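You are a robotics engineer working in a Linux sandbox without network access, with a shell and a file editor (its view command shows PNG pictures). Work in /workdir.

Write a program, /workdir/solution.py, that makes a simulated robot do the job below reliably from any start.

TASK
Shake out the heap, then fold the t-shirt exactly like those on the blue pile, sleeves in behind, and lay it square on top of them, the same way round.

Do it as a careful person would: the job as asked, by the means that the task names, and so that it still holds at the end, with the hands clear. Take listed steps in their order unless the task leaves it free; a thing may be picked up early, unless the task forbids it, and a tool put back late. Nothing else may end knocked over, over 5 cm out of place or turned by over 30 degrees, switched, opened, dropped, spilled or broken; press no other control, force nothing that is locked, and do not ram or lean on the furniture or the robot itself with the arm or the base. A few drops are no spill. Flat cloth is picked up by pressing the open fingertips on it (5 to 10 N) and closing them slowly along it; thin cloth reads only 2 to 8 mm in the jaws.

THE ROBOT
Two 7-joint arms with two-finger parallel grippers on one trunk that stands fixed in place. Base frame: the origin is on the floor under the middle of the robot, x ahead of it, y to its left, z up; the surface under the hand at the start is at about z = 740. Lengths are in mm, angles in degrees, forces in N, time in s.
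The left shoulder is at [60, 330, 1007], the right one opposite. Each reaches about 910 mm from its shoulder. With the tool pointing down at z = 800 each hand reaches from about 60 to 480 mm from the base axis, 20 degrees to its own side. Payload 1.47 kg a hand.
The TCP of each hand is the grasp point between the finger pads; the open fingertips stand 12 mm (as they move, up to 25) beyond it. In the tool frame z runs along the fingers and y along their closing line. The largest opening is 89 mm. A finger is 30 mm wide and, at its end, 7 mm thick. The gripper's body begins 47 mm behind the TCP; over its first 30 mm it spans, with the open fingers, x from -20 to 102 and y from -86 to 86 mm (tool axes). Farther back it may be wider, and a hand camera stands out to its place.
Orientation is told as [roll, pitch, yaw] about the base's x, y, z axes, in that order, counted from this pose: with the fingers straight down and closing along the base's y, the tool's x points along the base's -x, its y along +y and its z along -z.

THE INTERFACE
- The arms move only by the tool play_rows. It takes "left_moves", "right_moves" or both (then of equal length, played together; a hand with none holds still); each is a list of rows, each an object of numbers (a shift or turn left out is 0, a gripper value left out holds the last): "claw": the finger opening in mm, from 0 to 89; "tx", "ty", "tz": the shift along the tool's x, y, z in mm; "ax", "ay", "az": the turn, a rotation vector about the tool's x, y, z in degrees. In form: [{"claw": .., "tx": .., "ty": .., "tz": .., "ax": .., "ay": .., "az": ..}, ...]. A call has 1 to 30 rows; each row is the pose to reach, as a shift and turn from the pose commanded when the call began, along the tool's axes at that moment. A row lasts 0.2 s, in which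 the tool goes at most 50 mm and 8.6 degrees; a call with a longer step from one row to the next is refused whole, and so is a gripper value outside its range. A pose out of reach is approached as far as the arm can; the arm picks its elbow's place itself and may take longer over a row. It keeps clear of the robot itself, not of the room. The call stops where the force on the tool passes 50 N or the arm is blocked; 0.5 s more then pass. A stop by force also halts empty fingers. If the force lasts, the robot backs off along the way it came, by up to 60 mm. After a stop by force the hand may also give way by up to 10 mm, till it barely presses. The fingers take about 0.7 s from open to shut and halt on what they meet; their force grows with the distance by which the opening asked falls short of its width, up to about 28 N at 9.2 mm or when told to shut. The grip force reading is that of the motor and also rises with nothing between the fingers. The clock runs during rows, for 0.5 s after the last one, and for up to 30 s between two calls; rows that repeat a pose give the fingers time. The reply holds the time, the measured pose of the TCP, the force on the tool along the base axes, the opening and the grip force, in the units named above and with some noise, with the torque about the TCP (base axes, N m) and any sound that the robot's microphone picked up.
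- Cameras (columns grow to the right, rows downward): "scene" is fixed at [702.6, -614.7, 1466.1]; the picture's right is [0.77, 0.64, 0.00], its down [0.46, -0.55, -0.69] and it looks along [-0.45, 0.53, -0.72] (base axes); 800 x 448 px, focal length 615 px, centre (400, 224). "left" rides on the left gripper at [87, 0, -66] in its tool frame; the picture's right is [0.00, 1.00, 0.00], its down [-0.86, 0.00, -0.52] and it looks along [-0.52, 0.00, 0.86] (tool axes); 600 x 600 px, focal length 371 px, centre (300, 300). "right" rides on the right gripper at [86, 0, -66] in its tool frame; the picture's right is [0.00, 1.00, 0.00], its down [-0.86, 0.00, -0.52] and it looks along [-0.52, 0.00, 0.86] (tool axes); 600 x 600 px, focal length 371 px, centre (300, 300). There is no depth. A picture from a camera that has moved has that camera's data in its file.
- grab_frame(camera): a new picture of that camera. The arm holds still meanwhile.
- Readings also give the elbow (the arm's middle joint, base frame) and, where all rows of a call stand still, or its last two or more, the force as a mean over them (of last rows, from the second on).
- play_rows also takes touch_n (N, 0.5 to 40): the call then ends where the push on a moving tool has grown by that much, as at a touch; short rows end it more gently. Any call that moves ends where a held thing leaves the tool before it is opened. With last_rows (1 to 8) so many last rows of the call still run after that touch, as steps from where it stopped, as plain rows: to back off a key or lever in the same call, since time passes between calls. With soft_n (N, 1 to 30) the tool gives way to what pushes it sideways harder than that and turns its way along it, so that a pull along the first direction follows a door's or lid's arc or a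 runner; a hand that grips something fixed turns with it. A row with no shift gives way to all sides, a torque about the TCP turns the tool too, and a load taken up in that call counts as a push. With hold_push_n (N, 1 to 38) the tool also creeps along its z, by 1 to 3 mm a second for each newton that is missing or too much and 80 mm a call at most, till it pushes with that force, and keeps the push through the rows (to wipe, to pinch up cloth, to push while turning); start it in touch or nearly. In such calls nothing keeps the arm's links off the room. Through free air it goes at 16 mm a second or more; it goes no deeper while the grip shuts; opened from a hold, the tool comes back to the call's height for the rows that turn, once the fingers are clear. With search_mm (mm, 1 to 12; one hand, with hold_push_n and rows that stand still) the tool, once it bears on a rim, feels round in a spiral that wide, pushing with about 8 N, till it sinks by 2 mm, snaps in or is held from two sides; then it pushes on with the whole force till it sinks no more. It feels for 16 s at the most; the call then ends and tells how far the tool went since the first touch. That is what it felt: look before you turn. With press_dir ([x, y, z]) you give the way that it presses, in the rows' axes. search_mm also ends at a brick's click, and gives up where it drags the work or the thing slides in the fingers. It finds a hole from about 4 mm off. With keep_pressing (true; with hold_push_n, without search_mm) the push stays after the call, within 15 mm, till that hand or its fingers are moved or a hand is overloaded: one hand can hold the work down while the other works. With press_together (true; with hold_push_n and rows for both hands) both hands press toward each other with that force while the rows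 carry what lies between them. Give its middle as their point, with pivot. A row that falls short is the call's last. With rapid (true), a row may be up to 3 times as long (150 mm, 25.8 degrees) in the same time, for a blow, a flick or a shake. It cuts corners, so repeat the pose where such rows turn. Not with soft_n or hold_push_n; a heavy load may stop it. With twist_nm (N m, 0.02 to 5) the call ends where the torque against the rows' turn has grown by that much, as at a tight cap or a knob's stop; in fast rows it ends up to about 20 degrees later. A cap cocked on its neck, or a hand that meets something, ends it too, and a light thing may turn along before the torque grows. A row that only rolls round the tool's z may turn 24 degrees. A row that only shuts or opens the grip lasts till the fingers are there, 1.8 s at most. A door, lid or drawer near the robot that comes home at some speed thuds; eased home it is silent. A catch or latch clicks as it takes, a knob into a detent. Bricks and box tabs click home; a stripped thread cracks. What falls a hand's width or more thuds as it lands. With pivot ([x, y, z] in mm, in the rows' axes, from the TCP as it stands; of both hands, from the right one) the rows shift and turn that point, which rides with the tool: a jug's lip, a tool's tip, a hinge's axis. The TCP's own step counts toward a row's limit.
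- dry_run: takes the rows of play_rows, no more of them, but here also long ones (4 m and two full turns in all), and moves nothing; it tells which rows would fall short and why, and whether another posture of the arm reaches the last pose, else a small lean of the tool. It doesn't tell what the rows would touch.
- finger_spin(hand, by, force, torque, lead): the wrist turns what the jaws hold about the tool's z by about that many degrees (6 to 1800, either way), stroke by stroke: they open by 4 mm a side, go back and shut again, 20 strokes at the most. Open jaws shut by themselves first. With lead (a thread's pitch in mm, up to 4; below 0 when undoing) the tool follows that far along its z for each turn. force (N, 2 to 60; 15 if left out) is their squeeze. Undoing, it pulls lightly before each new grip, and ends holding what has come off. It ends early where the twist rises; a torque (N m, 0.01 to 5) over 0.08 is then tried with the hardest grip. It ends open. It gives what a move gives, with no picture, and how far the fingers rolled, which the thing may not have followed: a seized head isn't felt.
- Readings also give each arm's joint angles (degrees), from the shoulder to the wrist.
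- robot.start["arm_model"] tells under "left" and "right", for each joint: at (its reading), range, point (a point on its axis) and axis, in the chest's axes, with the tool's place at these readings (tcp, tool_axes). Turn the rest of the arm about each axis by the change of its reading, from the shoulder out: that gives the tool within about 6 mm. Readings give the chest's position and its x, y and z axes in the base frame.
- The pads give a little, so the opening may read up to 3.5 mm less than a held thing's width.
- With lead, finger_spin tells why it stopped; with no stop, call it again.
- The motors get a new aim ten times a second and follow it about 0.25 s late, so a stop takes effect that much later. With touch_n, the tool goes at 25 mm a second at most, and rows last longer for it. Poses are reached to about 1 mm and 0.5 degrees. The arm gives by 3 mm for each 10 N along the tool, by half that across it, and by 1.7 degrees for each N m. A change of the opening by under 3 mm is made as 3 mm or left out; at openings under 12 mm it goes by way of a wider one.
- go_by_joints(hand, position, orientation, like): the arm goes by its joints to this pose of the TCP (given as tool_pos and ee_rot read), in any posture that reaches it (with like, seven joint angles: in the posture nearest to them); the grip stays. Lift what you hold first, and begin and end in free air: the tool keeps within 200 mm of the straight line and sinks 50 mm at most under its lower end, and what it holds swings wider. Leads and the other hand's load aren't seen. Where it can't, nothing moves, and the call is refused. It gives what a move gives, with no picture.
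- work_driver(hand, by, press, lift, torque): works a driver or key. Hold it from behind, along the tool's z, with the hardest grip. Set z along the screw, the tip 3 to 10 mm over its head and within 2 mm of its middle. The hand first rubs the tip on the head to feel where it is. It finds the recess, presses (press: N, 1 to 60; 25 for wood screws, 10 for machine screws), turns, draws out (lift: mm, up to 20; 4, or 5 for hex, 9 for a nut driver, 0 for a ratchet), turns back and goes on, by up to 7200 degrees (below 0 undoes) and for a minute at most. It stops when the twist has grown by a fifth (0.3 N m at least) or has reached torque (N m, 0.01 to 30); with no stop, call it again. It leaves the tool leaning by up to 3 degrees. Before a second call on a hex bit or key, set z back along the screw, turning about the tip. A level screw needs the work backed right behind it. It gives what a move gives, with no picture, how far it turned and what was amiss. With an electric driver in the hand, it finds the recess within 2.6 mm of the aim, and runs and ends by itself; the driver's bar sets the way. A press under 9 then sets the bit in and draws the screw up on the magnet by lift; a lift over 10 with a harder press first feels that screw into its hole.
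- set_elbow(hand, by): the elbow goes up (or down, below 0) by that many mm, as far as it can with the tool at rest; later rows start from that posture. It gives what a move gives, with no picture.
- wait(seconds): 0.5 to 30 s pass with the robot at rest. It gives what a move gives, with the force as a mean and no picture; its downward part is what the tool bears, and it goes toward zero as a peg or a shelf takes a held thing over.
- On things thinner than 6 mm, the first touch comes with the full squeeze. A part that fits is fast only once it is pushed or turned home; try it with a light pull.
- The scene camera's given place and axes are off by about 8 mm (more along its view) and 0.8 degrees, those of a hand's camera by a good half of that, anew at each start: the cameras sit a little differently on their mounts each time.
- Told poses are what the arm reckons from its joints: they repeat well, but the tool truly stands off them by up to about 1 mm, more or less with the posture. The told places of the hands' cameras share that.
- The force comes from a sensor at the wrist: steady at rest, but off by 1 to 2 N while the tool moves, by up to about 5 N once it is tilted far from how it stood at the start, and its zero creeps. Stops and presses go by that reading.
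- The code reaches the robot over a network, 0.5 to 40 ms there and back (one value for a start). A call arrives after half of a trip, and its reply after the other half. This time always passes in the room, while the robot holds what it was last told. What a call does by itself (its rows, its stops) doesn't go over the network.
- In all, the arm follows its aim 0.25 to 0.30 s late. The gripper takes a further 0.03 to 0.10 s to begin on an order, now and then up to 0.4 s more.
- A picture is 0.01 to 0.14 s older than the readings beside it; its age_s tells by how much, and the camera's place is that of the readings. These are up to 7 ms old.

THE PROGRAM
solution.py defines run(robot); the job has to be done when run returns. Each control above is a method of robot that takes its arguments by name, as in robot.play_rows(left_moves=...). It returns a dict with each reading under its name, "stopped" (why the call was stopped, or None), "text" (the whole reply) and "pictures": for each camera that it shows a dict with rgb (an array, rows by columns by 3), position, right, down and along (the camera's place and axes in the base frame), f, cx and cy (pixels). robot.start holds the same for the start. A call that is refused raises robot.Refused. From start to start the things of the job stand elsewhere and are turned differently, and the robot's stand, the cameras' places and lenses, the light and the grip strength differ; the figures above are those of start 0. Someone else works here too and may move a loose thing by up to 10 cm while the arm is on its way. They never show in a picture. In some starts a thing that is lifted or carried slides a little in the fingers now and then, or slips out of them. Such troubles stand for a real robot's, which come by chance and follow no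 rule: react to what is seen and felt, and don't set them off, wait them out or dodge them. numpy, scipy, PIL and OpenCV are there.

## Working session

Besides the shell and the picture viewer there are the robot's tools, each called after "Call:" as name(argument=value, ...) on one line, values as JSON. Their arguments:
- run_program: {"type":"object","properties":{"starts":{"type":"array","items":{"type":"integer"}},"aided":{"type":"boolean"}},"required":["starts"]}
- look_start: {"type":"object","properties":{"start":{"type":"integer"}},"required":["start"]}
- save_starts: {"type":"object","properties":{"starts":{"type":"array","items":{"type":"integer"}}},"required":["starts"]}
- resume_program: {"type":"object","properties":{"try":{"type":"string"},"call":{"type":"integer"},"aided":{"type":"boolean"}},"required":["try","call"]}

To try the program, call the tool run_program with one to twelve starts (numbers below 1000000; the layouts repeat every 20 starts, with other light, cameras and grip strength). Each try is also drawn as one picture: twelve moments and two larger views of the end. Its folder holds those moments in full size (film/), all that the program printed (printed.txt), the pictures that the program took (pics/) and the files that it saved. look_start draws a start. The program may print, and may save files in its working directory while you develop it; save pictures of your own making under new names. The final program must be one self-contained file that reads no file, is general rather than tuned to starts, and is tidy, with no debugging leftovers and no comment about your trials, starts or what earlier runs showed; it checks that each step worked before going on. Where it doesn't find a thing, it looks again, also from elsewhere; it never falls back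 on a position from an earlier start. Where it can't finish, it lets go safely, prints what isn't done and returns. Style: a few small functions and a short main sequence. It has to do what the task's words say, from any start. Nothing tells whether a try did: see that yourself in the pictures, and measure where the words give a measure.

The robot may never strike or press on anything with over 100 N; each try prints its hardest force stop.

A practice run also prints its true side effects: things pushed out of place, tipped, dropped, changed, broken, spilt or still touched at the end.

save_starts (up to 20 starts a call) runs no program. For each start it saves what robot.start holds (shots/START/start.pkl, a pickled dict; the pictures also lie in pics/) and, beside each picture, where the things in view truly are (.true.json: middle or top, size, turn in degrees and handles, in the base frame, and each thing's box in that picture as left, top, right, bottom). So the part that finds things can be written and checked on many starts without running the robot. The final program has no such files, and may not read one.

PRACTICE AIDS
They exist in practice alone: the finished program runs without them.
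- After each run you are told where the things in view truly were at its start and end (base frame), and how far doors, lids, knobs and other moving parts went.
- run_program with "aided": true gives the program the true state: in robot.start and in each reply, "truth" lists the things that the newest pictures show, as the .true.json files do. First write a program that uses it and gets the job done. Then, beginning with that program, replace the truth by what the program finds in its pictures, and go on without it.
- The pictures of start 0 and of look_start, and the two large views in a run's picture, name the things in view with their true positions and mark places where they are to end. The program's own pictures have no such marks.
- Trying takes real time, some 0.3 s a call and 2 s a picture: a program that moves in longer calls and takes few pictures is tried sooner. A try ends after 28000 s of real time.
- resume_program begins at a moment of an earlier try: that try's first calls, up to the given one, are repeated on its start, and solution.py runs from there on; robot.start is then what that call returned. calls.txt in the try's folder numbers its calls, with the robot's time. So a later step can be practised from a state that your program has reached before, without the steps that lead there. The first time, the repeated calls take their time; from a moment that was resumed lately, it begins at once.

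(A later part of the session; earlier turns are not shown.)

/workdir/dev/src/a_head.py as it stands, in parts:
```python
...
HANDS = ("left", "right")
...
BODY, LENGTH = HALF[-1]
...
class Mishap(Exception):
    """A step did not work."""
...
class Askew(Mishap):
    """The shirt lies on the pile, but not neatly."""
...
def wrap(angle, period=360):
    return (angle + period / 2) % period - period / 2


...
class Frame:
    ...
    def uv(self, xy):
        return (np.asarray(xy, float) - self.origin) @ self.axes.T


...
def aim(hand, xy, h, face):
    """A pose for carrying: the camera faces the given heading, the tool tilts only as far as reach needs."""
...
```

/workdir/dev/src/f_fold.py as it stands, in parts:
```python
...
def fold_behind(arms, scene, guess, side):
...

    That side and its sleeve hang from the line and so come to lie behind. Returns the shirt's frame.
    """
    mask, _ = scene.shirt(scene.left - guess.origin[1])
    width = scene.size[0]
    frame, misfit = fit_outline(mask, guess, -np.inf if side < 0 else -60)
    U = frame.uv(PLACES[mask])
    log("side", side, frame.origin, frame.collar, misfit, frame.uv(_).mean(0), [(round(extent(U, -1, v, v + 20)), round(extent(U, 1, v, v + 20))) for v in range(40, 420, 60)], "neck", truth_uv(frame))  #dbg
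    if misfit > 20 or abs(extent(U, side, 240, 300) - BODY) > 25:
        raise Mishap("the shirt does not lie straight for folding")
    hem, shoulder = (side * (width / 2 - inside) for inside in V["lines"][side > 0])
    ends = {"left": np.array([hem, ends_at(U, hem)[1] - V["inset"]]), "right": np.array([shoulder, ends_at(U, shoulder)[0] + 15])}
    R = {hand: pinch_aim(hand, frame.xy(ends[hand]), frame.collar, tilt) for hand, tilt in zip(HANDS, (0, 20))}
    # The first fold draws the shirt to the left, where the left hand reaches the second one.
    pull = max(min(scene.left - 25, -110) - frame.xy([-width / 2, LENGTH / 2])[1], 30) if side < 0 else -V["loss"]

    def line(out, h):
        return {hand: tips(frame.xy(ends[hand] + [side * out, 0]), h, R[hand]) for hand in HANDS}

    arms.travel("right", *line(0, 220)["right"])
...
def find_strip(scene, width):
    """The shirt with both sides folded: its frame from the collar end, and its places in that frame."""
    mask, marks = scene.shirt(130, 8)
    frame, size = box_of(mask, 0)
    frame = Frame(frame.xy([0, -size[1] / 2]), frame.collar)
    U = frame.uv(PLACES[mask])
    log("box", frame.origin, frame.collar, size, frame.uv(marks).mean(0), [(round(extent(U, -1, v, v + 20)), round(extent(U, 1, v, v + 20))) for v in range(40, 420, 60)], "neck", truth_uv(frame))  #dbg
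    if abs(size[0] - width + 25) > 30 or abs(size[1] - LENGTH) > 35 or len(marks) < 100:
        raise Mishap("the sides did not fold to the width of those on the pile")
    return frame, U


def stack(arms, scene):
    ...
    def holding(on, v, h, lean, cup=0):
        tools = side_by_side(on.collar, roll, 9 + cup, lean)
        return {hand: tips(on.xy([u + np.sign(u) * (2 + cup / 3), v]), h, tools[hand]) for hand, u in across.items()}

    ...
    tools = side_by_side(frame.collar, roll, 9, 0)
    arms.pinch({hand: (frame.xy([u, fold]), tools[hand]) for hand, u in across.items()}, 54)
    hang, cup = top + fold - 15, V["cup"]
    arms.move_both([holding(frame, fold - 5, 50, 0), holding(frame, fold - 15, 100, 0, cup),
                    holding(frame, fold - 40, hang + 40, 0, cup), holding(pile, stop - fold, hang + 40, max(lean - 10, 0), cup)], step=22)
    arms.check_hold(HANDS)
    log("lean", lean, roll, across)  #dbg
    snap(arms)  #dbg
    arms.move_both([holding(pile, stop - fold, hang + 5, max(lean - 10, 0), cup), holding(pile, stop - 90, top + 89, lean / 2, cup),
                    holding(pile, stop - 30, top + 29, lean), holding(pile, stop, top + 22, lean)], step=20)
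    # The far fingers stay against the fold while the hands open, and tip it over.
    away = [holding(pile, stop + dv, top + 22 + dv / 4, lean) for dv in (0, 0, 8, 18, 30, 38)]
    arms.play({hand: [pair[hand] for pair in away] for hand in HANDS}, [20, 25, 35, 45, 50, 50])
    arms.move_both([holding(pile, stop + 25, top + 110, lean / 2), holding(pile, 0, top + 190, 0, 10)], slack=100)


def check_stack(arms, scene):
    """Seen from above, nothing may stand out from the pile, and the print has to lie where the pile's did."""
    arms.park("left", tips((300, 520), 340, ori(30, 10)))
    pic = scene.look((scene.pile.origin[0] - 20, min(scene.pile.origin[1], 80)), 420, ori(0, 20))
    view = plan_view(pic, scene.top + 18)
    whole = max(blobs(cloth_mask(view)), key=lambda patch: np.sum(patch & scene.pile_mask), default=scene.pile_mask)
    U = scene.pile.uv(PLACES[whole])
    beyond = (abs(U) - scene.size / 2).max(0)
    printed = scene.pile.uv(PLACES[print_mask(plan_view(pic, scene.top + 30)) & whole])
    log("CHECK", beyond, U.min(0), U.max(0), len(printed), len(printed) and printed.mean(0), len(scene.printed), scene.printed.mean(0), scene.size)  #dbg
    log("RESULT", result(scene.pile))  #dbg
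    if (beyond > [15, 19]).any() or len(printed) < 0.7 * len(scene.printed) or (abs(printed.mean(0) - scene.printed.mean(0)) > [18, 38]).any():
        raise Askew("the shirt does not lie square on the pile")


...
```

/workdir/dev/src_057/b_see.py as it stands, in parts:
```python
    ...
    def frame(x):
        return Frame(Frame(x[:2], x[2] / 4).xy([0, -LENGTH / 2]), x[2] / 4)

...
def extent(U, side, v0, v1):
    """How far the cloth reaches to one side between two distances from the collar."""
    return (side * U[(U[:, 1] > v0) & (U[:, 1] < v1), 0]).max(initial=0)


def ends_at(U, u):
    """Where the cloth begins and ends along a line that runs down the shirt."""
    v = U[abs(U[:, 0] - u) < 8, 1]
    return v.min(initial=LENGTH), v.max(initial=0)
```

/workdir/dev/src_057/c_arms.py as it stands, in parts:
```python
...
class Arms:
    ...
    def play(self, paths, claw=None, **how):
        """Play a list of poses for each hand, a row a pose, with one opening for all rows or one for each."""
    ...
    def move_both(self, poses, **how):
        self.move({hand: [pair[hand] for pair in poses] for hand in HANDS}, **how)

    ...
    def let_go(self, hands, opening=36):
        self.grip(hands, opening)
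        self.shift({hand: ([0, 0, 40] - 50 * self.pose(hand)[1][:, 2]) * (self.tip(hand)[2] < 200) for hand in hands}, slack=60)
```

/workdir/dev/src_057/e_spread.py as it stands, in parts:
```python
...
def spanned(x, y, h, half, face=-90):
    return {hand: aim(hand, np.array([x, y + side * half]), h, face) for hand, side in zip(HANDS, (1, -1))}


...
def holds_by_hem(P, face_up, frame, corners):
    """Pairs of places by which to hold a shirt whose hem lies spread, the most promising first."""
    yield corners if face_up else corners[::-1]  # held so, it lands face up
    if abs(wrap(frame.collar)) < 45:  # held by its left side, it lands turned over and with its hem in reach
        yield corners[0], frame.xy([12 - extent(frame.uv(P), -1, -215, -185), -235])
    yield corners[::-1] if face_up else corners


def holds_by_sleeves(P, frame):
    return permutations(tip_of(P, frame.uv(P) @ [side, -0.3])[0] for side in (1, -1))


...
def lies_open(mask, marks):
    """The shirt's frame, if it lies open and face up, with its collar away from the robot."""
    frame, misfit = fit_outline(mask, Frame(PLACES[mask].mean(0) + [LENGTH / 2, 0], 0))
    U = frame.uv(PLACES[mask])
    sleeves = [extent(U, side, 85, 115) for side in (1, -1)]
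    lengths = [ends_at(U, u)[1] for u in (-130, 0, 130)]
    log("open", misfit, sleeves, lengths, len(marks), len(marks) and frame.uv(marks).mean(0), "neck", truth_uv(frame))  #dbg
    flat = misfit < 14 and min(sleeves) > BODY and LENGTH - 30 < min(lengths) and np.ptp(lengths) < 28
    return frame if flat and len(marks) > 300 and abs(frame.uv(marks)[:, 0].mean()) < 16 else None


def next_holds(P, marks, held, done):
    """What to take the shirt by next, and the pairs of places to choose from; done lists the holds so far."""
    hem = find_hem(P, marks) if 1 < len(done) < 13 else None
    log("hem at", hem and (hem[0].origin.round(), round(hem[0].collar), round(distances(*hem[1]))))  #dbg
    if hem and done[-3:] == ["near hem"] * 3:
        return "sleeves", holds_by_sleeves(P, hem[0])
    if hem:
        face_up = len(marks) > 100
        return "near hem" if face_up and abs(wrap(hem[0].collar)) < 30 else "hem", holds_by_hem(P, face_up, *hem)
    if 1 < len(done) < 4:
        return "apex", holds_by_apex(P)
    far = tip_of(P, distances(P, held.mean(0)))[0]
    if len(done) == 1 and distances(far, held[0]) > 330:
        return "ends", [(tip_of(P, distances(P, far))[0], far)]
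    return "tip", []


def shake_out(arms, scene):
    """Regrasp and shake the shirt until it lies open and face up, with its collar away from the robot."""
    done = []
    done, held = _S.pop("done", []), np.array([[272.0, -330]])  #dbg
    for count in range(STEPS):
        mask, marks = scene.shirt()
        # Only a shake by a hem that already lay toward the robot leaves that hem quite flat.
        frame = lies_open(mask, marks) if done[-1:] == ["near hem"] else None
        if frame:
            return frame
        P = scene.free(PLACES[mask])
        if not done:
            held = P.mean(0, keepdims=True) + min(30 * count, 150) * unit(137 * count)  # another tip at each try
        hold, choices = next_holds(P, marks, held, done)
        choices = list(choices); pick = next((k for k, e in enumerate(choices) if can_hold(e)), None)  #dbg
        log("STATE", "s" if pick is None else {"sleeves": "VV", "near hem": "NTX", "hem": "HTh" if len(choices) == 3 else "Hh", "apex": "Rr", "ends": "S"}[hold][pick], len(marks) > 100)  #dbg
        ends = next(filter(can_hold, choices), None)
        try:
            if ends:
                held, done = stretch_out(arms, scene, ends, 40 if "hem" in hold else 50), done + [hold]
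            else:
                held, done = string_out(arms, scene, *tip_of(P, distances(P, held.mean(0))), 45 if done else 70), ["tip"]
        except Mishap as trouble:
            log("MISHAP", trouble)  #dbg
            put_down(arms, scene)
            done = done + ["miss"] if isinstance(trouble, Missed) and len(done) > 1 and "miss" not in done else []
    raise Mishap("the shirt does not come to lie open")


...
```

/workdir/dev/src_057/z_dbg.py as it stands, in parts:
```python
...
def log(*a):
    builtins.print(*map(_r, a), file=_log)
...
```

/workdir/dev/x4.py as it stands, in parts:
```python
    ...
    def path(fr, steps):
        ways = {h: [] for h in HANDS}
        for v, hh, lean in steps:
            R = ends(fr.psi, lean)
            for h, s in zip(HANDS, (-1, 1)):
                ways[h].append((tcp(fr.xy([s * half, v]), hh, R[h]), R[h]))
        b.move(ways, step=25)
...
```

```bash
cd /workdir; cp -r dev/src dev/src_064; python3 - <<'E'
def sub(p, a, b):
    s=open(p).read(); assert s.count(a)==1, (p, a, s.count(a)); open(p,'w').write(s.replace(a,b))
B,E_,F='dev/src/b_see.py','dev/src/e_spread.py','dev/src/f_fold.py'
sub(B,'''def ends_at(U, u):''','''def neck_of(U):
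    """How far to the right the neck lies: it is halfway between the two tips of the collar."""
    tip = U[U[:, 1].argmin(), 0]
    return (tip + U[np.argmin(U[:, 1] + LENGTH * (abs(U[:, 0] - tip) < 75)), 0]) / 2


def ends_at(U, u):''')
sub(E_,'''    return {hand: aim(hand, np.array([x, y + side * half]), h, face) for hand, side in zip(HANDS, (1, -1))}
''','''    """Poses for both hands on a line across the table: at x, or as near to it as they reach."""
    for nearer in range(0, 200, 20):
        with suppress(Mishap):
            return {hand: aim(hand, np.array([x - nearer, y + side * half]), h, face) for hand, side in zip(HANDS, (1, -1))}
    raise Mishap("the free part of the table is out of reach")
''')
sub(E_,'''    return frame if flat and len(marks) > 300 and abs(frame.uv(marks)[:, 0].mean()) < 16 else None''','''    return frame if flat and len(marks) > 300 and abs(neck_of(U)) < 20 else None''')
sub(E_,'flat = misfit < 14','flat = misfit < 12')
sub(E_,'''    if hem and done[-3:] == ["near hem"] * 3:
        return "sleeves", holds_by_sleeves(P, hem[0])
    if hem:
        face_up = len(marks) > 100
        return "near hem" if face_up and abs(wrap(hem[0].collar)) < 30 else "hem", holds_by_hem(P, face_up, *hem)
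''','''    if hem:
        face_up = len(marks) > 100
        if not face_up or abs(wrap(hem[0].collar)) > 30:
            return "hem", holds_by_hem(P, face_up, *hem)
        # Hung by its sleeves, the shirt's front comes to lie square on its back; two shakes by the hem follow.
        if "sleeves" in done[-3:] and "near hem" not in done[-2:]:
            return "near hem", [hem[1]]
        return "sleeves", holds_by_sleeves(P, hem[0])
''')
sub(E_,'1 < len(done) < 13','1 < len(done) < 16')
sub(E_,'"near hem": "NTX"','"near hem": "N"')
sub(F,'''    if misfit > 20 or abs(extent(U, side, 240, 300) - BODY) > 25:''','''    if misfit > 13 or abs(neck_of(U)) > 25 or abs(extent(U, side, 240, 300) - BODY) > 25:''')
sub(F,'''    hem, shoulder = (side * (width / 2 - inside) for inside in V["lines"][side > 0])
''','''    # The second fold makes up for most of what the first one is off.
    half = width / 2 + (side > 0) * 0.7 * np.clip(width / 2 - 4 - extent(U, -1, 200, 270), -10, 10)
    hem, shoulder = side * (half - V["hem"]), neck_of(U) + side * (half - V["shoulder"][side > 0])
    log("lines", hem, shoulder, neck_of(U))  #dbg
''')
sub(F,'''    if abs(size[0] - width + 25) > 30 or abs(size[1] - LENGTH) > 35 or len(marks) < 100:
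        raise Mishap("the sides did not fold to the width of those on the pile")''','''    log("neck_of", neck_of(U))  #dbg
    if abs(size[0] - width + 3) > 22 or abs(size[1] - LENGTH) > 35 or abs(neck_of(U)) > 16 or len(marks) < 100:
        raise Mishap("the sides did not fold evenly to the width of those on the pile")''')
s=open(F).read()
old=s[s.index('    arms.move_both([holding(pile, stop - fold, hang + 5'):s.index('def check_stack')]
new='''    try:
        arms.move_both([holding(pile, stop - fold, hang + 5, max(lean - 10, 0), cup), holding(pile, stop - 90, top + 89, lean / 2, cup),
                        holding(pile, stop - 30, top + 29, lean), holding(pile, stop, top + 22, lean)], step=20)
        # The far fingers stay against the fold while the hands open, and tip it over.
        away = [holding(pile, stop + dv, top + 22 + dv / 4, lean) for dv in (0, 0, 8, 18, 30, 38)]
        arms.play({hand: [pair[hand] for pair in away] for hand in HANDS}, [20, 25, 35, 45, 50, 50])
        arms.move_both([holding(pile, stop + 25, top + 110, lean / 2), holding(pile, 0, top + 190, 0, 10)], slack=100)
    except Mishap:  # the check that follows tells whether the shirt lies well all the same
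        log("LANDING MISHAP")  #dbg
        arms.let_go(HANDS, 50)


'''
sub(F,old,new)
sub(F,'''    if (beyond > [15, 19]).any()''','''    if V.pop("redo", 0): raise Askew("forced")  #dbg
    if (beyond > [16, 20]).any()''')
E
cat > /tmp/v.py <<'E'
STEPS, ATTEMPTS = 24, 2
V = dict(open=32, H=(150, 115), loss=5, slope=1, hem=10, shoulder=(20, 16), dv=7, stop_at=16, cup=8, inset=12); V["in"] = 32
import os
if int(os.path.basename(os.getcwd()).split("start")[1]) in (109,): V["redo"] = 1
E
python3 dev/build.py /tmp/v.py; sed -n '/^def next_holds/,/^def shake_out/p' dev/src/e_spread.py
```

```text
817 lines
def next_holds(P, marks, held, done):
    """What to take the shirt by next, and the pairs of places to choose from; done lists the holds so far."""
    hem = find_hem(P, marks) if 1 < len(done) < 16 else None
    log("hem at", hem and (hem[0].origin.round(), round(hem[0].collar), round(distances(*hem[1]))))  #dbg
    if hem:
        face_up = len(marks) > 100
        if not face_up or abs(wrap(hem[0].collar)) > 30:
            return "hem", holds_by_hem(P, face_up, *hem)
        # Hung by its sleeves, the shirt's front comes to lie square on its back; two shakes by the hem follow.
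        if "sleeves" in done[-3:] and "near hem" not in done[-2:]:
            return "near hem", [hem[1]]
        return "sleeves", holds_by_sleeves(P, hem[0])
    if 1 < len(done) < 4:
        return "apex", holds_by_apex(P)
    far = tip_of(P, distances(P, held.mean(0)))[0]
    if len(done) == 1 and distances(far, held[0]) > 330:
        return "ends", [(tip_of(P, distances(P, far))[0], far)]
    return "tip", []


def shake_out(arms, scene):
```

```bash
cd /workdir; ls; cat /tmp/v.py; wc -l dev/src/*.py solution.py
```

```text
dev
pics
runs
shots
solution.py
start0
STEPS, ATTEMPTS = 24, 2
V = dict(open=32, H=(150, 115), loss=5, slope=1, hem=10, shoulder=(20, 16), dv=7, stop_at=16, cup=8, inset=12); V["in"] = 32
import os
if int(os.path.basename(os.getcwd()).split("start")[1]) in (109,): V["redo"] = 1
  123 dev/src/a_head.py
  123 dev/src/b_see.py
  111 dev/src/c_arms.py
  109 dev/src/d_scene.py
  151 dev/src/e_spread.py
  137 dev/src/f_fold.py
   59 dev/src/z_dbg.py
  817 solution.py
 1630 total
```

```bash
cd /workdir; cat dev/src/a_head.py dev/src/b_see.py
```

```text
"""Shake out a heaped T-shirt, fold it like those on the pile and lay it on top of them.

Places on the table are (x, y) in the base frame; heights (h) are those of the fingertips over the table.
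"""
from contextlib import suppress
from itertools import permutations

import cv2
import numpy as np
from scipy import ndimage as ndi
from scipy.optimize import least_squares, minimize
from scipy.spatial.transform import Rotation as Rot

HANDS = ("left", "right")
SHOULDER = {"left": np.array([60.0, 330.0, 1007.0]), "right": np.array([60.0, -330.0, 1007.0])}
DOWN = np.diag([-1.0, 1.0, -1.0])
TABLE = 740.0
# Plan views of the table: the place of their first cell, their size in cells, and mm per cell.
ORIGIN, GRID, MM = np.array([150.0, -950.0]), (380, 680), 2.0
# The outline of a T-shirt lying open, as (across, down from the collar).
HALF = [(0, 12), (54, 0), (136, 45), (235, 105), (192, 182), (160, 172), (160, 428)]
OUTLINE = np.array(HALF + [(-u, v) for u, v in HALF[:0:-1]], float)
BODY, LENGTH = HALF[-1]
PRINT = 148  # from the collar to the middle of the print


class Mishap(Exception):
    """A step did not work."""


class Missed(Mishap):
    """The fingers shut on nothing; the shirt still lies as it did."""


class Askew(Mishap):
    """The shirt lies on the pile, but not neatly."""


# ---------------------------------------------------------------- geometry

def heading(v):
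    return np.degrees(np.arctan2(v[1], v[0]))


def unit(degrees):
    return np.array([np.cos(np.radians(degrees)), np.sin(np.radians(degrees))])


def wrap(angle, period=360):
    return (angle + period / 2) % period - period / 2


def distances(P, xy):
    return np.linalg.norm(P - xy, axis=-1)


class Frame:
    """Axes of a shirt on the table: u runs across it, v away from the collar, whose heading is given."""

    def __init__(self, origin, collar):
        self.origin, self.collar = np.array(origin, float), collar
        self.axes = np.array([unit(collar - 90), -unit(collar)])

    def xy(self, uv):
        return self.origin + np.asarray(uv, float) @ self.axes

    def uv(self, xy):
        return (np.asarray(xy, float) - self.origin) @ self.axes.T


def ori(toward, tilt=0, spin=0):
    """Tool axes with the fingers tilted toward a heading; the camera faces that heading plus the spin."""
    return Rot.from_euler("ZYZ", [toward, 180 - tilt, 180 - spin], degrees=True).as_matrix()


def to_tips(R):
    """From the TCP to where the shut fingertips meet the table: with their lower corner, if they tilt."""
    return 25 * R[:, 2] - 13 * np.clip(4 * R[2, 0], -1, 1) * R[:, 0]


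def tips(xy, h, R):
    """The pose that puts the fingertips h over a place."""
    return np.array([xy[0], xy[1], TABLE + h]) - to_tips(R), R


def outward(hand, xy):
    return heading(xy - SHOULDER[hand][:2])


def in_reach(hand, p, R, limit=622):
    flange = p - 247 * R[:, 2] - SHOULDER[hand]
    along = flange @ R[:, 2]
    return np.linalg.norm(flange) > 212 and np.hypot(along, np.linalg.norm(flange - along * R[:, 2]) - 76) < limit


def aim(hand, xy, h, face):
    """A pose for carrying: the camera faces the given heading, the tool tilts only as far as reach needs."""
    out = outward(hand, xy)
    for tilt in sorted(range(-30, 66, 2), key=abs):
        pose = tips(xy, h, ori(out, tilt, face - out))
        if in_reach(hand, *pose):
            return pose
    raise Mishap(f"a place is out of the {hand} hand's reach")


def pinch_aim(hand, xy, face, best_tilt=0):
    """Tool axes for pinching: both fingertips level, and facing as nearly the given way as reach allows."""
    out = outward(hand, xy)
    face = out + wrap(face - out)
    for k in np.linspace(0, 1, 6):
        for tilt in sorted(range(-24, int(31 + 15 * k), 2), key=lambda tilt: abs(tilt - best_tilt)):
            R = ori(face + k * (out - face), tilt)
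            if in_reach(hand, *tips(xy, 0, R), 628):
                return R
    raise Mishap(f"a part of the shirt is out of the {hand} hand's reach")


def side_by_side(toward, roll, tilt, lean):
    """Tool axes for two hands close together in a V, cameras outward, closing along a heading and leaning toward it."""
    turn = Rot.from_rotvec(-np.radians(lean) * np.r_[unit(toward + 90), 0]).as_matrix()
    return {"left": turn @ ori(toward - 90, tilt - roll, 180), "right": turn @ ori(toward + 90, tilt + roll, 180)}


# ---------------------------------------------------------------- pictures

def project(pic, P):
    d = P - pic["position"]
    depth = np.maximum(d @ pic["along"], 1e-6)
    return np.array([pic["cx"] + pic["f"] * (d @ pic["right"]) / depth, pic["cy"] + pic["f"] * (d @ pic["down"]) / depth])


def corrected(pic, error):
    """A picture's data, put right for the turn and shift of the camera on its mount."""
    axes = np.array([pic["right"], pic["down"], pic["along"]])
    right, down, along = Rot.from_rotvec(error[:3], degrees=True).as_matrix() @ axes
    return dict(pic, position=pic["position"] + error[3:6] @ axes, right=right, down=down, along=along)


PLACES = np.moveaxis(np.indices(GRID), 0, 2) * MM + ORIGIN


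def plan_view(pic, h=6.0):
    """The shares of red, green and blue on the level h, as seen from straight above; NaN where unseen."""
    u, v = project(pic, np.dstack([PLACES, np.full(GRID, TABLE + h)])).astype("f4") - 0.5
    rgb = cv2.GaussianBlur(pic["rgb"].astype("f4") + 1, (0, 0), 0.7)
    rgb = cv2.remap(rgb, u, v, cv2.INTER_LINEAR, borderValue=(np.nan,) * 3)
    total = rgb.sum(2, keepdims=True)
    return rgb / np.where(total > 45, total, np.nan)


def print_mask(view):
    return view[..., 0] - view[..., 2] > 0.25


def cloth_mask(view):
    """Where a view, in which the table is grey, is blue or shows the print."""
    printed = ndi.binary_closing(ndi.binary_dilation(print_mask(view), iterations=3), iterations=3)
    return ndi.binary_opening(ndi.binary_fill_holes((view[..., 2] - view[..., 1] > 0.085) | printed))


def marks_on(mask, view):
    """The places on a patch of cloth that are far less blue than the rest of it."""
    blueness = view[..., 2] - view[..., 0]
    return PLACES[ndi.binary_erosion(mask, iterations=3) & (blueness < np.nanmedian(blueness[mask]) / 2)]


def blobs(mask, least=1500):
    labels, _ = ndi.label(mask)
    return [labels == k for k in np.flatnonzero(np.bincount(labels.ravel()) > least) if k]


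def box_of(mask, collar):
    """The frame in the middle of a patch's tightest rectangle, near the given heading, and its size."""
    P = PLACES[mask]
    middle, _, angle = cv2.minAreaRect(P.astype("f4"))
    frame = Frame(middle, collar + wrap(angle - collar, 90))
    return frame, np.ptp(frame.uv(P), axis=0)


def tip_of(P, score):
    """A place just inside the cloth's best-scoring tip, and the heading in which that tip points."""
    end = P[score.argmax()]
    d = distances(P, end)
    return P[d < 32].mean(0), heading(end - P[d < 70].mean(0))


def find_hem(P, marks):
    """The frame in the middle of the hem and the hem's two corners, if the lower body lies spread out."""
    best, found = 0.84, None
    for down in range(0, 360, 10):
        a, b = (P[(P @ unit(down + side)).argmax()] for side in (-45, 45))
        half = np.linalg.norm(a - b) / 2
        frame = Frame((a + b) / 2, heading(b - a) + 90)
        U = frame.uv(P)
        inside = np.sum((U[:, 1] > -150) & (U[:, 1] < 8) & (abs(U[:, 0]) < half + 15)) * MM ** 2
        score = min(inside / (300 * half + 1), inside / (np.sum(U[:, 1] > -150) * MM ** 2), 1)
        # Other edges may look much the same, but they differ in length and in where the print lies from them.
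        score -= max(half - BODY + 6, 0) / 100 + max(BODY - 25 - half, 0) / 200
        score -= len(marks) > 40 and max(distances(frame.uv(marks).mean(0), [0, PRINT - LENGTH]) - 80, 0) / 500
        just_held = abs(wrap(frame.collar)) < 45  # then all of the shirt's length has to lie beyond it
        if score > best and not (just_held and ends_at(U, 0)[0] > 75 - LENGTH):
            best, found = score, (frame, [P[distances(P, corner) < 30].mean(0) for corner in (a, b)])
    log("hem", best)  #dbg
    return found if len(P) * MM ** 2 > 0.68 * 2 * BODY * LENGTH else None


def fit_outline(mask, start, least_u=-np.inf):
    """The frame that lays the shirt's outline, from least_u on, on the patch, and the misfit along its body."""
    depth = (ndi.distance_transform_edt(~mask) - ndi.distance_transform_edt(mask)) * MM
    ring = np.vstack([np.linspace(a, b, int(distances(a, b) / 8), endpoint=False)
                      for a, b in zip(OUTLINE, np.roll(OUTLINE, -1, 0))])
    ring = ring[(ring[:, 0] > least_u) & (ring[:, 1] < LENGTH - 35)]  # the hem's edge may be turned over

    def frame(x):
        return Frame(Frame(x[:2], x[2] / 4).xy([0, -LENGTH / 2]), x[2] / 4)

    def misfit(x):
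        return ndi.map_coordinates(depth, ((frame(x).xy(ring) - ORIGIN) / MM).T, order=1, mode="nearest")

    x = np.r_[start.xy([0, LENGTH / 2]), 4 * start.collar]
    for softness in (20, 6):
        simplex = x + np.vstack([np.zeros(3), 20 * np.eye(3)])
        x = minimize(lambda x: np.log1p((misfit(x) / softness) ** 2).mean(), x, method="Nelder-Mead",
                     options=dict(initial_simplex=simplex, xatol=0.3, fatol=1e-4)).x
    body = (abs(ring[:, 0]) < 110) | (ring[:, 1] > 230)
    log("fit", frame(x).origin, frame(x).collar, np.percentile(abs(misfit(x)[body]), [50, 80, 90, 95, 100]))  #dbg
    return frame(x), np.percentile(abs(misfit(x)[body]), 90)


def extent(U, side, v0, v1):
    """How far the cloth reaches to one side between two distances from the collar."""
    return (side * U[(U[:, 1] > v0) & (U[:, 1] < v1), 0]).max(initial=0)


def neck_of(U):
    """How far to the right the neck lies: it is halfway between the two tips of the collar."""
    tip = U[U[:, 1].argmin(), 0]
    return (tip + U[np.argmin(U[:, 1] + LENGTH * (abs(U[:, 0] - tip) < 75)), 0]) / 2


def ends_at(U, u):
    """Where the cloth begins and ends along a line that runs down the shirt."""
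    v = U[abs(U[:, 0] - u) < 8, 1]
    return v.min(initial=LENGTH), v.max(initial=0)
```

```bash
cd /workdir; cat dev/src/c_arms.py dev/src/d_scene.py
```

```text
# ---------------------------------------------------------------- arms

class Arms:
    def __init__(self, robot):
        self.robot, self.last = robot, robot.start

    def pose(self, hand):
        turn = Rot.from_euler("xyz", self.last[hand + "_ee_rot"], degrees=True).as_matrix()
        return np.array(self.last[hand + "_tool_pos"], float), turn @ DOWN

    def tip(self, hand):
        p, R = self.pose(hand)
        return p + to_tips(R) - [0, 0, TABLE]

    def holds(self, hand):
        return 1 < self.last[hand + "_gripper_width"] < 25

    def check_hold(self, hands):
        if not all(map(self.holds, hands)):
            raise Mishap("the shirt slipped out of the fingers")

    def call(self, control, **arguments):
        try:
            self.last = control(**arguments)
        except self.robot.Refused as refusal:
            raise Mishap(f"a move was refused: {refusal}") from refusal

    def travel(self, hand, p, R):
        """Go by the joints, into the plain elbow-up posture."""
        turn = Rot.from_matrix(R @ DOWN).as_euler("xyz", degrees=True)
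        self.call(self.robot.go_by_joints, hand=hand, position=p.tolist(), orientation=turn.tolist(), like=[0, 0, 0, 80, 0, 80, 0])
        note(self, "joints", [hand])  #dbg

    def play(self, paths, claw=None, **how):
        """Play a list of poses for each hand, a row a pose, with one opening for all rows or one for each."""
        count = max(map(len, paths.values()))
        claws = np.empty((count, 0)) if claw is None else np.broadcast_to(claw, count)[:, None]
        for first in range(0, count, 30):
            moves = {}
            for hand, path in paths.items():
                p0, R0 = self.pose(hand)
                rows = [[*(p - p0) @ R0, *Rot.from_matrix(R0.T @ R).as_rotvec(degrees=True), *opening]
                        for (p, R), opening in list(zip(path, claws))[first:first + 30]]
                moves[hand + "_moves"] = [dict(zip(("tx", "ty", "tz", "ax", "ay", "az", "claw"), map(float, row))) for row in rows]
            self.call(self.robot.play_rows, **moves, **how)
            note(self, " ".join(how) + ("" if claw is None else f" claw{claw}"), list(paths))  #dbg
            if self.last["stopped"] and "touch_n" in how:
                return
            if self.last["stopped"]:
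                raise Mishap(self.last["stopped"])

    def move(self, ways, step=44, slack=15, **how):
        """Move the hands together through their lists of poses, in straight lines."""
        now = {hand: self.pose(hand) for hand in ways}
        paths = {hand: [] for hand in ways}
        for poses in zip(*ways.values()):
            goal = dict(zip(ways, poses))
            shift = {hand: goal[hand][0] - now[hand][0] for hand in ways}
            turn = {hand: Rot.from_matrix(now[hand][1].T @ goal[hand][1]).as_rotvec() for hand in ways}
            n = 1 + int(max(max(np.linalg.norm(shift[hand]) / step, np.linalg.norm(turn[hand]) / np.radians(7.3)) for hand in ways))
            for hand, (p, R) in now.items():
                paths[hand] += [(p + shift[hand] * k / n, R @ Rot.from_rotvec(turn[hand] * k / n).as_matrix()) for k in range(1, n + 1)]
            now = goal
        self.play(paths, **how)
        if "touch_n" not in how and any(distances(self.pose(hand)[0], now[hand][0]) > slack for hand in ways):
            log("SHORT", [l for l in self.last["text"].splitlines() if "short" in l], [self.last[h + "_joint angles"] for h in ways])  #dbg
            raise Mishap("a hand fell short of its aim")

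    def move_both(self, poses, **how):
        self.move({hand: [pair[hand] for pair in poses] for hand in HANDS}, **how)

    def park(self, hand, pose):
        """Go to a pose in free air with open fingers, and there untwist the arm if its posture has drifted."""
        self.move({hand: [pose]}, slack=60, claw=89)
        if abs(self.last[hand + "_joint angles"][2]) > 80:
            log("UNTWIST", hand, self.last[hand + "_joint angles"])  #dbg
            self.travel(hand, *pose)
            log("UNTWISTED", hand, self.last[hand + "_joint angles"])  #dbg

    def shift(self, shifts, **how):
        self.move({hand: [(self.pose(hand)[0] + d, self.pose(hand)[1])] for hand, d in shifts.items()}, **how)

    def grip(self, hands, claw, **how):
        self.play({hand: [self.pose(hand)] for hand in hands}, claw, **how)

    def pinch(self, goals, opening, above=40):
        """Press the open fingertips on the cloth at each hand's place, and shut them along it."""
        for hand, (xy, R) in reversed(goals.items()):
            h = above + 40 if in_reach(hand, *tips(xy, above + 40, R), 635) else above
            self.move({hand: [tips(xy, h, R)]}, claw=opening)
        self.move({hand: [tips(xy, above, R)] for hand, (xy, R) in goals.items()})
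        for hand, (xy, R) in goals.items():
            self.move({hand: [tips(xy, -15, R)]}, touch_n=3)
            claws = [*range(opening - 14, 15, -14), 0]
            self.play({hand: [self.pose(hand)] * len(claws)}, claws, hold_push_n=7, press_dir=(-R[2]).tolist())
        if any(self.last[hand + "_grasp_force"] < 15 for hand in goals):
            self.grip(goals, 0)
        if not all(map(self.holds, goals)):
            self.let_go(goals)
            raise Missed("the fingers did not get hold of the shirt")

    def shake(self, hands, times, drop=120):
        poses = {hand: self.pose(hand) for hand in hands}
        self.play({hand: ([(p - [0, 0, drop], R)] * 2 + [(p, R)] * 2) * times for hand, (p, R) in poses.items()}, rapid=True)
        self.check_hold(hands)

    def let_go(self, hands, opening=36):
        self.grip(hands, opening)
        self.shift({hand: ([0, 0, 40] - 50 * self.pose(hand)[1][:, 2]) * (self.tip(hand)[2] < 200) for hand in hands}, slack=60)


# ---------------------------------------------------------------- the table and what is on it

class Scene:
    """Finds the pile, the free part of the table and the shirt with the right hand's camera."""

    def __init__(self, arms):
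        self.arms, self.error, self.colour, self.top = arms, np.zeros(6), None, 40.0
        arms.travel("left", *tips((300, 520), 340, ori(30, 10)))
        arms.travel("right", *tips((408, -150), 565, ori(0, 20)))
        self.find_pile([(408, -150), (408, -20), (408, -350)])
        self.calibrate()
        self.find_pile_again()
        self.find_room()

    def look(self, xy, h=565, R=ori(0, 20)):
        """A picture from over a place, with its colours so balanced that the table is grey."""
        self.arms.park("right", tips(xy, h, R))
        pic = corrected(self.arms.robot.grab_frame(camera="right")["pictures"]["right"], self.error)
        if self.colour is None:
            self.colour = 3 * np.nanmedian(plan_view(pic)[60:280], axis=(0, 1))
        keep(pic, h)  #dbg
        return dict(pic, rgb=pic["rgb"] / self.colour)

    def find_pile(self, viewpoints):
        """The pile is the squarest blue patch of a folded shirt's size that has a print on top."""
        for xy in viewpoints:
            pic = self.look(xy)
            top, foot = plan_view(pic, self.top), plan_view(pic, 0)
            best = 0.72
            for patch in blobs(cloth_mask(top) & cloth_mask(foot)):
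                printed = PLACES[patch & print_mask(top)]
                if len(printed) > 300 and not np.isnan(top[ndi.binary_dilation(patch, iterations=3)]).any():
                    frame, size = box_of(patch, heading(PLACES[patch].mean(0) - printed.mean(0)))
                    fill = patch.sum() * MM ** 2 / size.prod()
                    log("pile?", frame.origin, frame.collar, size, fill)  #dbg
                    if fill > best and 150 < size.min() and size.max() < 300:
                        best, self.pile, self.size, self.pile_mask = fill, frame, size + 10, patch
                        self.printed = frame.uv(printed)
            if best > 0.72:
                return
        raise Mishap("the pile was not found")

    def find_pile_again(self):
        self.arms.park("left", tips((300, 520), 340, ori(30, 10)))
        self.find_pile([(408, min(self.pile.origin[1] - 170, -40)), (408, -150), (408, -20)])

    def calibrate(self):
        """Find how the camera sits on its mount, and the pile's height, from several views of its print."""
        middle, views = self.pile.origin, []
        near = np.array([middle[0] - 20, min(middle[1], 80)])
        for face, tilt, h, dy in ((-40, 25, 300, 0), (40, 25, 300, 0), (120, 25, 300, -50), (40, 10, 450, -100)):
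            pic = self.look(near + [0, dy], h, ori(face, tilt))
            printed = PLACES[print_mask(plan_view(pic, self.top)) & (distances(PLACES, middle) < 115)]
            if len(printed) > 300:
                views.append((pic, project(pic, np.r_[printed.mean(0), TABLE + self.top]), len(printed)))
        whole = 0.85 * max((area for _, _, area in views), default=0)
        views = [(pic, pixel) for pic, pixel, area in views if area > whole]

        def misfit(x):
            errors = [(project(corrected(pic, x), x[6:]) - pixel) / 0.4 for pic, pixel in views]
            return np.r_[np.ravel(errors), x[:3] / 0.5, x[3:6] / 5]

        if len(views) >= 3:
            fit = least_squares(misfit, np.r_[np.zeros(6), middle, TABLE + self.top])
            log("calibration", len(views), fit.x, fit.cost)  #dbg
            if fit.cost < 25:
                self.error, self.top = fit.x[:6], fit.x[8] - TABLE

    def find_room(self):
        """The table's near edge, and how far it is free to the left and to the right of the heap."""
        x, y = np.moveaxis(PLACES, 2, 0)
        self.left = y[self.pile_mask].min() - 18
        view = plan_view(self.look((408, min(self.left - 280, -300))), 0)
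        bare = distances(view, 1 / 3) < 0.035
        self.edge = x[:, 0][np.argmax(bare[:, (y[0] < self.left) & (y[0] > self.left - 500)].mean(1) > 0.5)]
        other = ~bare & ~np.isnan(view[..., 0]) & (x > self.edge + 20) & (x < self.edge + 590)
        self.right = self.left - 850
        cloth = blobs(cloth_mask(view) & (y < self.left) & (y > self.left - 600))
        for thing in blobs(ndi.binary_opening(other & ~ndi.binary_dilation(sum(cloth, np.zeros(GRID)), iterations=12), iterations=2), 150):
            if y[thing].mean() > self.left - 300:
                self.left = min(self.left, y[thing].min())
            else:
                self.right = max(self.right, y[thing].max())
        # The hands lay things down no closer to the robot, and no further to the left, than they reach with ease.
        self.near, self.left = max(self.edge + 60, 272), min(self.left, -62)
        log("room", self.edge, self.left, self.right)  #dbg

    def shirt(self, aside=270, h=6):
        """The patch that the shirt covers on the level h, and the places where its print shows."""
        self.arms.park("left", tips((380, self.left + 330), 340, ori(-15, 10)))
        room = (PLACES[..., 0] > self.edge - 20) & (PLACES[..., 1] > self.right + 10)
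        for dy in (aside, 150, 450):
            view = plan_view(self.look((self.near + 128, min(self.left - dy, -140))), h)
            patches = sorted(blobs(cloth_mask(view) & room), key=lambda patch: np.sum(patch & ~self.pile_mask))
            for patch in patches[:-1]:
                if (patch & self.pile_mask).any():
                    self.pile_mask, self.left = patch, min(self.left, PLACES[patch][:, 1].min())
            rest = blobs(patches[-1] & ~ndi.binary_dilation(self.pile_mask, iterations=5)) if patches else []
            if rest:
                mask = max(rest, key=np.sum)
                return mask, marks_on(mask, view)
        raise Mishap("the shirt was not found")

    def free(self, P):
        """Those of the places at which the fingers have room."""
        room = (P[:, 0] > self.edge + 12) & (P[:, 1] < self.left - 20)
        return P[room] if room.sum() > 500 else P
```

```bash
cd /workdir; cat dev/src/e_spread.py
```

```text
# ---------------------------------------------------------------- shaking out

def string_out(arms, scene, xy, points_to, above):
    """Hang the shirt up by one tip, shake it and draw it out along the table; returns where that tip ends."""
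    out = outward("right", xy)
    face = out + wrap(points_to - out, 180)
    arms.pinch({"right": (xy, pinch_aim("right", xy, face))}, 50, above)
    x, y = scene.near + 170, min(scene.left - 70, -130)
    start = max(y - 490, scene.right + 130)
    arms.move({"right": [aim("right", xy, 4 * above + 70, face), aim("right", np.array([x, y - 280]), 560, -30)]})
    arms.shake(["right"], 2)
    arms.move({"right": [aim("right", np.array([x, y]), h, -30) for y, h in ((start, 540), (y - 330, 340), (y, 30))]})
    arms.let_go(["right"])
    return np.array([[x, y]])


def spanned(x, y, h, half, face=-90):
    """Poses for both hands on a line across the table: at x, or as near to it as they reach."""
    for nearer in range(0, 200, 20):
        with suppress(Mishap):
            return {hand: aim(hand, np.array([x - nearer, y + side * half]), h, face) for hand, side in zip(HANDS, (1, -1))}
    raise Mishap("the free part of the table is out of reach")


def stretch_out(arms, scene, ends, opening):
    """Shake the shirt by two places (the left hand's first) and lay it down toward the robot; returns where they end."""
    turn = wrap(heading(ends[1] - ends[0]) + 90)
    face = max(turn, -35) - 90
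    arms.pinch({hand: (xy, pinch_aim(hand, xy, face)) for hand, xy in zip(HANDS, ends)}, opening)
    lifted = {hand: aim(hand, 0.85 * xy + 0.15 * np.mean(ends, 0), 130, face) for hand, xy in zip(HANDS, ends)}
    x, y, half, face = scene.near, scene.left - 290, min(0.47 * distances(*ends), 185), face - turn
    arms.move_both([lifted, spanned(x + 170, y, 490, half, face)])
    arms.shake(HANDS, 1)
    arms.shift({"left": [0, 265 - half, 0], "right": [0, half - 265, 0]}, touch_n=2.5)
    half = (arms.tip("left") - arms.tip("right"))[1] / 2 - 4
    log("SPAN", 2 * half, turn)  #dbg
    arms.move_both([spanned(x + 170, y, 490, half - 6, face)])
    arms.shake(HANDS, 1)
    by_edge = half < BODY
    y = scene.left - max(half + 45, 238)
    way = ((310, 470), (425, 440), (425, 395), (25, 25), (0, 12)) if by_edge else ((360, 370), (240, 240), (20, 25))
    arms.move_both([spanned(x + dx, y, h, half, face) for dx, h in way])
    if by_edge:  # the half open fingers wipe that edge flat
        arms.grip(HANDS, 16)
        arms.shift({hand: [-30, 0, 5] for hand in HANDS})
    arms.let_go(HANDS)
    return np.array([[x, y + side * half] for side in (1, -1)])


def holds_by_hem(P, face_up, frame, corners):
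    """Pairs of places by which to hold a shirt whose hem lies spread, the most promising first."""
    yield corners if face_up else corners[::-1]  # held so, it lands face up
    if abs(wrap(frame.collar)) < 45:  # held by its left side, it lands turned over and with its hem in reach
        yield corners[0], frame.xy([12 - extent(frame.uv(P), -1, -215, -185), -235])
    yield corners[::-1] if face_up else corners


def holds_by_sleeves(P, frame):
    return permutations(tip_of(P, frame.uv(P) @ [side, -0.3])[0] for side in (1, -1))


def holds_by_apex(P):
    """After a stretch along a diagonal: the corner that hung down, with its neighbour along the hem or the shoulders."""
    apex = tip_of(P, P[:, 0])[0]
    ends = [tip_of(P, P @ [-0.3, side])[0] for side in (1, -1)]
    thin, thick = sorted(ends, key=lambda end: np.sum(distances(P, end) < 110))
    chord = Frame(thin, heading(thin - apex))
    U = chord.uv(P) * [-np.sign(chord.uv(thick)[0]), 1]
    bulge = [U[abs(U[:, 1] - v) < 6, 0].max(initial=-99) for v in np.linspace(0.3, 1, 8) * distances(thin, apex)]
    log("chord", distances(thin, apex), bulge)  #dbg
    along_hem = 1.1 * BODY < distances(thin, apex) < 2 * BODY and 0 < min(bulge) and max(bulge) < 35
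    return [sorted([end, apex], key=lambda xy: -xy[1]) for end in ((thin, thick) if along_hem else (thick, thin))]


def can_hold(ends):
    """Whether the left hand can take the first place while the right hand takes the second."""
    way = ends[0] - ends[1]
    in_the_way = way[0] < -150 and ends[0][1] < -310 and way[1] < 150  # of the right arm
    return (abs(wrap(heading(way) - 90)) < 108 and np.linalg.norm(way) > 180 and not in_the_way
            and distances(ends[0], SHOULDER["left"][:2]) < 845)


def lies_open(mask, marks):
    """The shirt's frame, if it lies open and face up, with its collar away from the robot."""
    frame, misfit = fit_outline(mask, Frame(PLACES[mask].mean(0) + [LENGTH / 2, 0], 0))
    U = frame.uv(PLACES[mask])
    sleeves = [extent(U, side, 85, 115) for side in (1, -1)]
    lengths = [ends_at(U, u)[1] for u in (-130, 0, 130)]
    log("open", misfit, sleeves, lengths, len(marks), len(marks) and frame.uv(marks).mean(0), "neck", truth_uv(frame))  #dbg
    flat = misfit < 12 and min(sleeves) > BODY and LENGTH - 30 < min(lengths) and np.ptp(lengths) < 28
    return frame if flat and len(marks) > 300 and abs(neck_of(U)) < 20 else None


def next_holds(P, marks, held, done):
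    """What to take the shirt by next, and the pairs of places to choose from; done lists the holds so far."""
    hem = find_hem(P, marks) if 1 < len(done) < 16 else None
    log("hem at", hem and (hem[0].origin.round(), round(hem[0].collar), round(distances(*hem[1]))))  #dbg
    if hem:
        face_up = len(marks) > 100
        if not face_up or abs(wrap(hem[0].collar)) > 30:
            return "hem", holds_by_hem(P, face_up, *hem)
        # Hung by its sleeves, the shirt's front comes to lie square on its back; two shakes by the hem follow.
        if "sleeves" in done[-3:] and "near hem" not in done[-2:]:
            return "near hem", [hem[1]]
        return "sleeves", holds_by_sleeves(P, hem[0])
    if 1 < len(done) < 4:
        return "apex", holds_by_apex(P)
    far = tip_of(P, distances(P, held.mean(0)))[0]
    if len(done) == 1 and distances(far, held[0]) > 330:
        return "ends", [(tip_of(P, distances(P, far))[0], far)]
    return "tip", []


def shake_out(arms, scene):
    """Regrasp and shake the shirt until it lies open and face up, with its collar away from the robot."""
    done = []
    done, held = _S.pop("done", []), np.array([[272.0, -330]])  #dbg
    for count in range(STEPS):
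        mask, marks = scene.shirt()
        # Only a shake by a hem that already lay toward the robot leaves that hem quite flat.
        frame = lies_open(mask, marks) if done[-1:] == ["near hem"] else None
        if frame:
            return frame
        P = scene.free(PLACES[mask])
        if not done:
            held = P.mean(0, keepdims=True) + min(30 * count, 150) * unit(137 * count)  # another tip at each try
        hold, choices = next_holds(P, marks, held, done)
        choices = list(choices); pick = next((k for k, e in enumerate(choices) if can_hold(e)), None)  #dbg
        log("STATE", "s" if pick is None else {"sleeves": "VV", "near hem": "N", "hem": "HTh" if len(choices) == 3 else "Hh", "apex": "Rr", "ends": "S"}[hold][pick], len(marks) > 100)  #dbg
        ends = next(filter(can_hold, choices), None)
        try:
            if ends:
                held, done = stretch_out(arms, scene, ends, 40 if "hem" in hold else 50), done + [hold]
            else:
                held, done = string_out(arms, scene, *tip_of(P, distances(P, held.mean(0))), 45 if done else 70), ["tip"]
        except Mishap as trouble:
            log("MISHAP", trouble)  #dbg
            put_down(arms, scene)
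            done = done + ["miss"] if isinstance(trouble, Missed) and len(done) > 1 and "miss" not in done else []
    raise Mishap("the shirt does not come to lie open")


def put_down(arms, scene):
    """Open both hands; what hangs from them is first lowered onto the free part of the table."""
    with suppress(Mishap):
        if any(arms.holds(hand) and arms.tip(hand)[2] > 120 for hand in HANDS):
            arms.move_both([spanned(scene.near + 170, scene.left - 290, h, 110) for h in (470, 90)])
    with suppress(Mishap):
        arms.let_go(HANDS)
```

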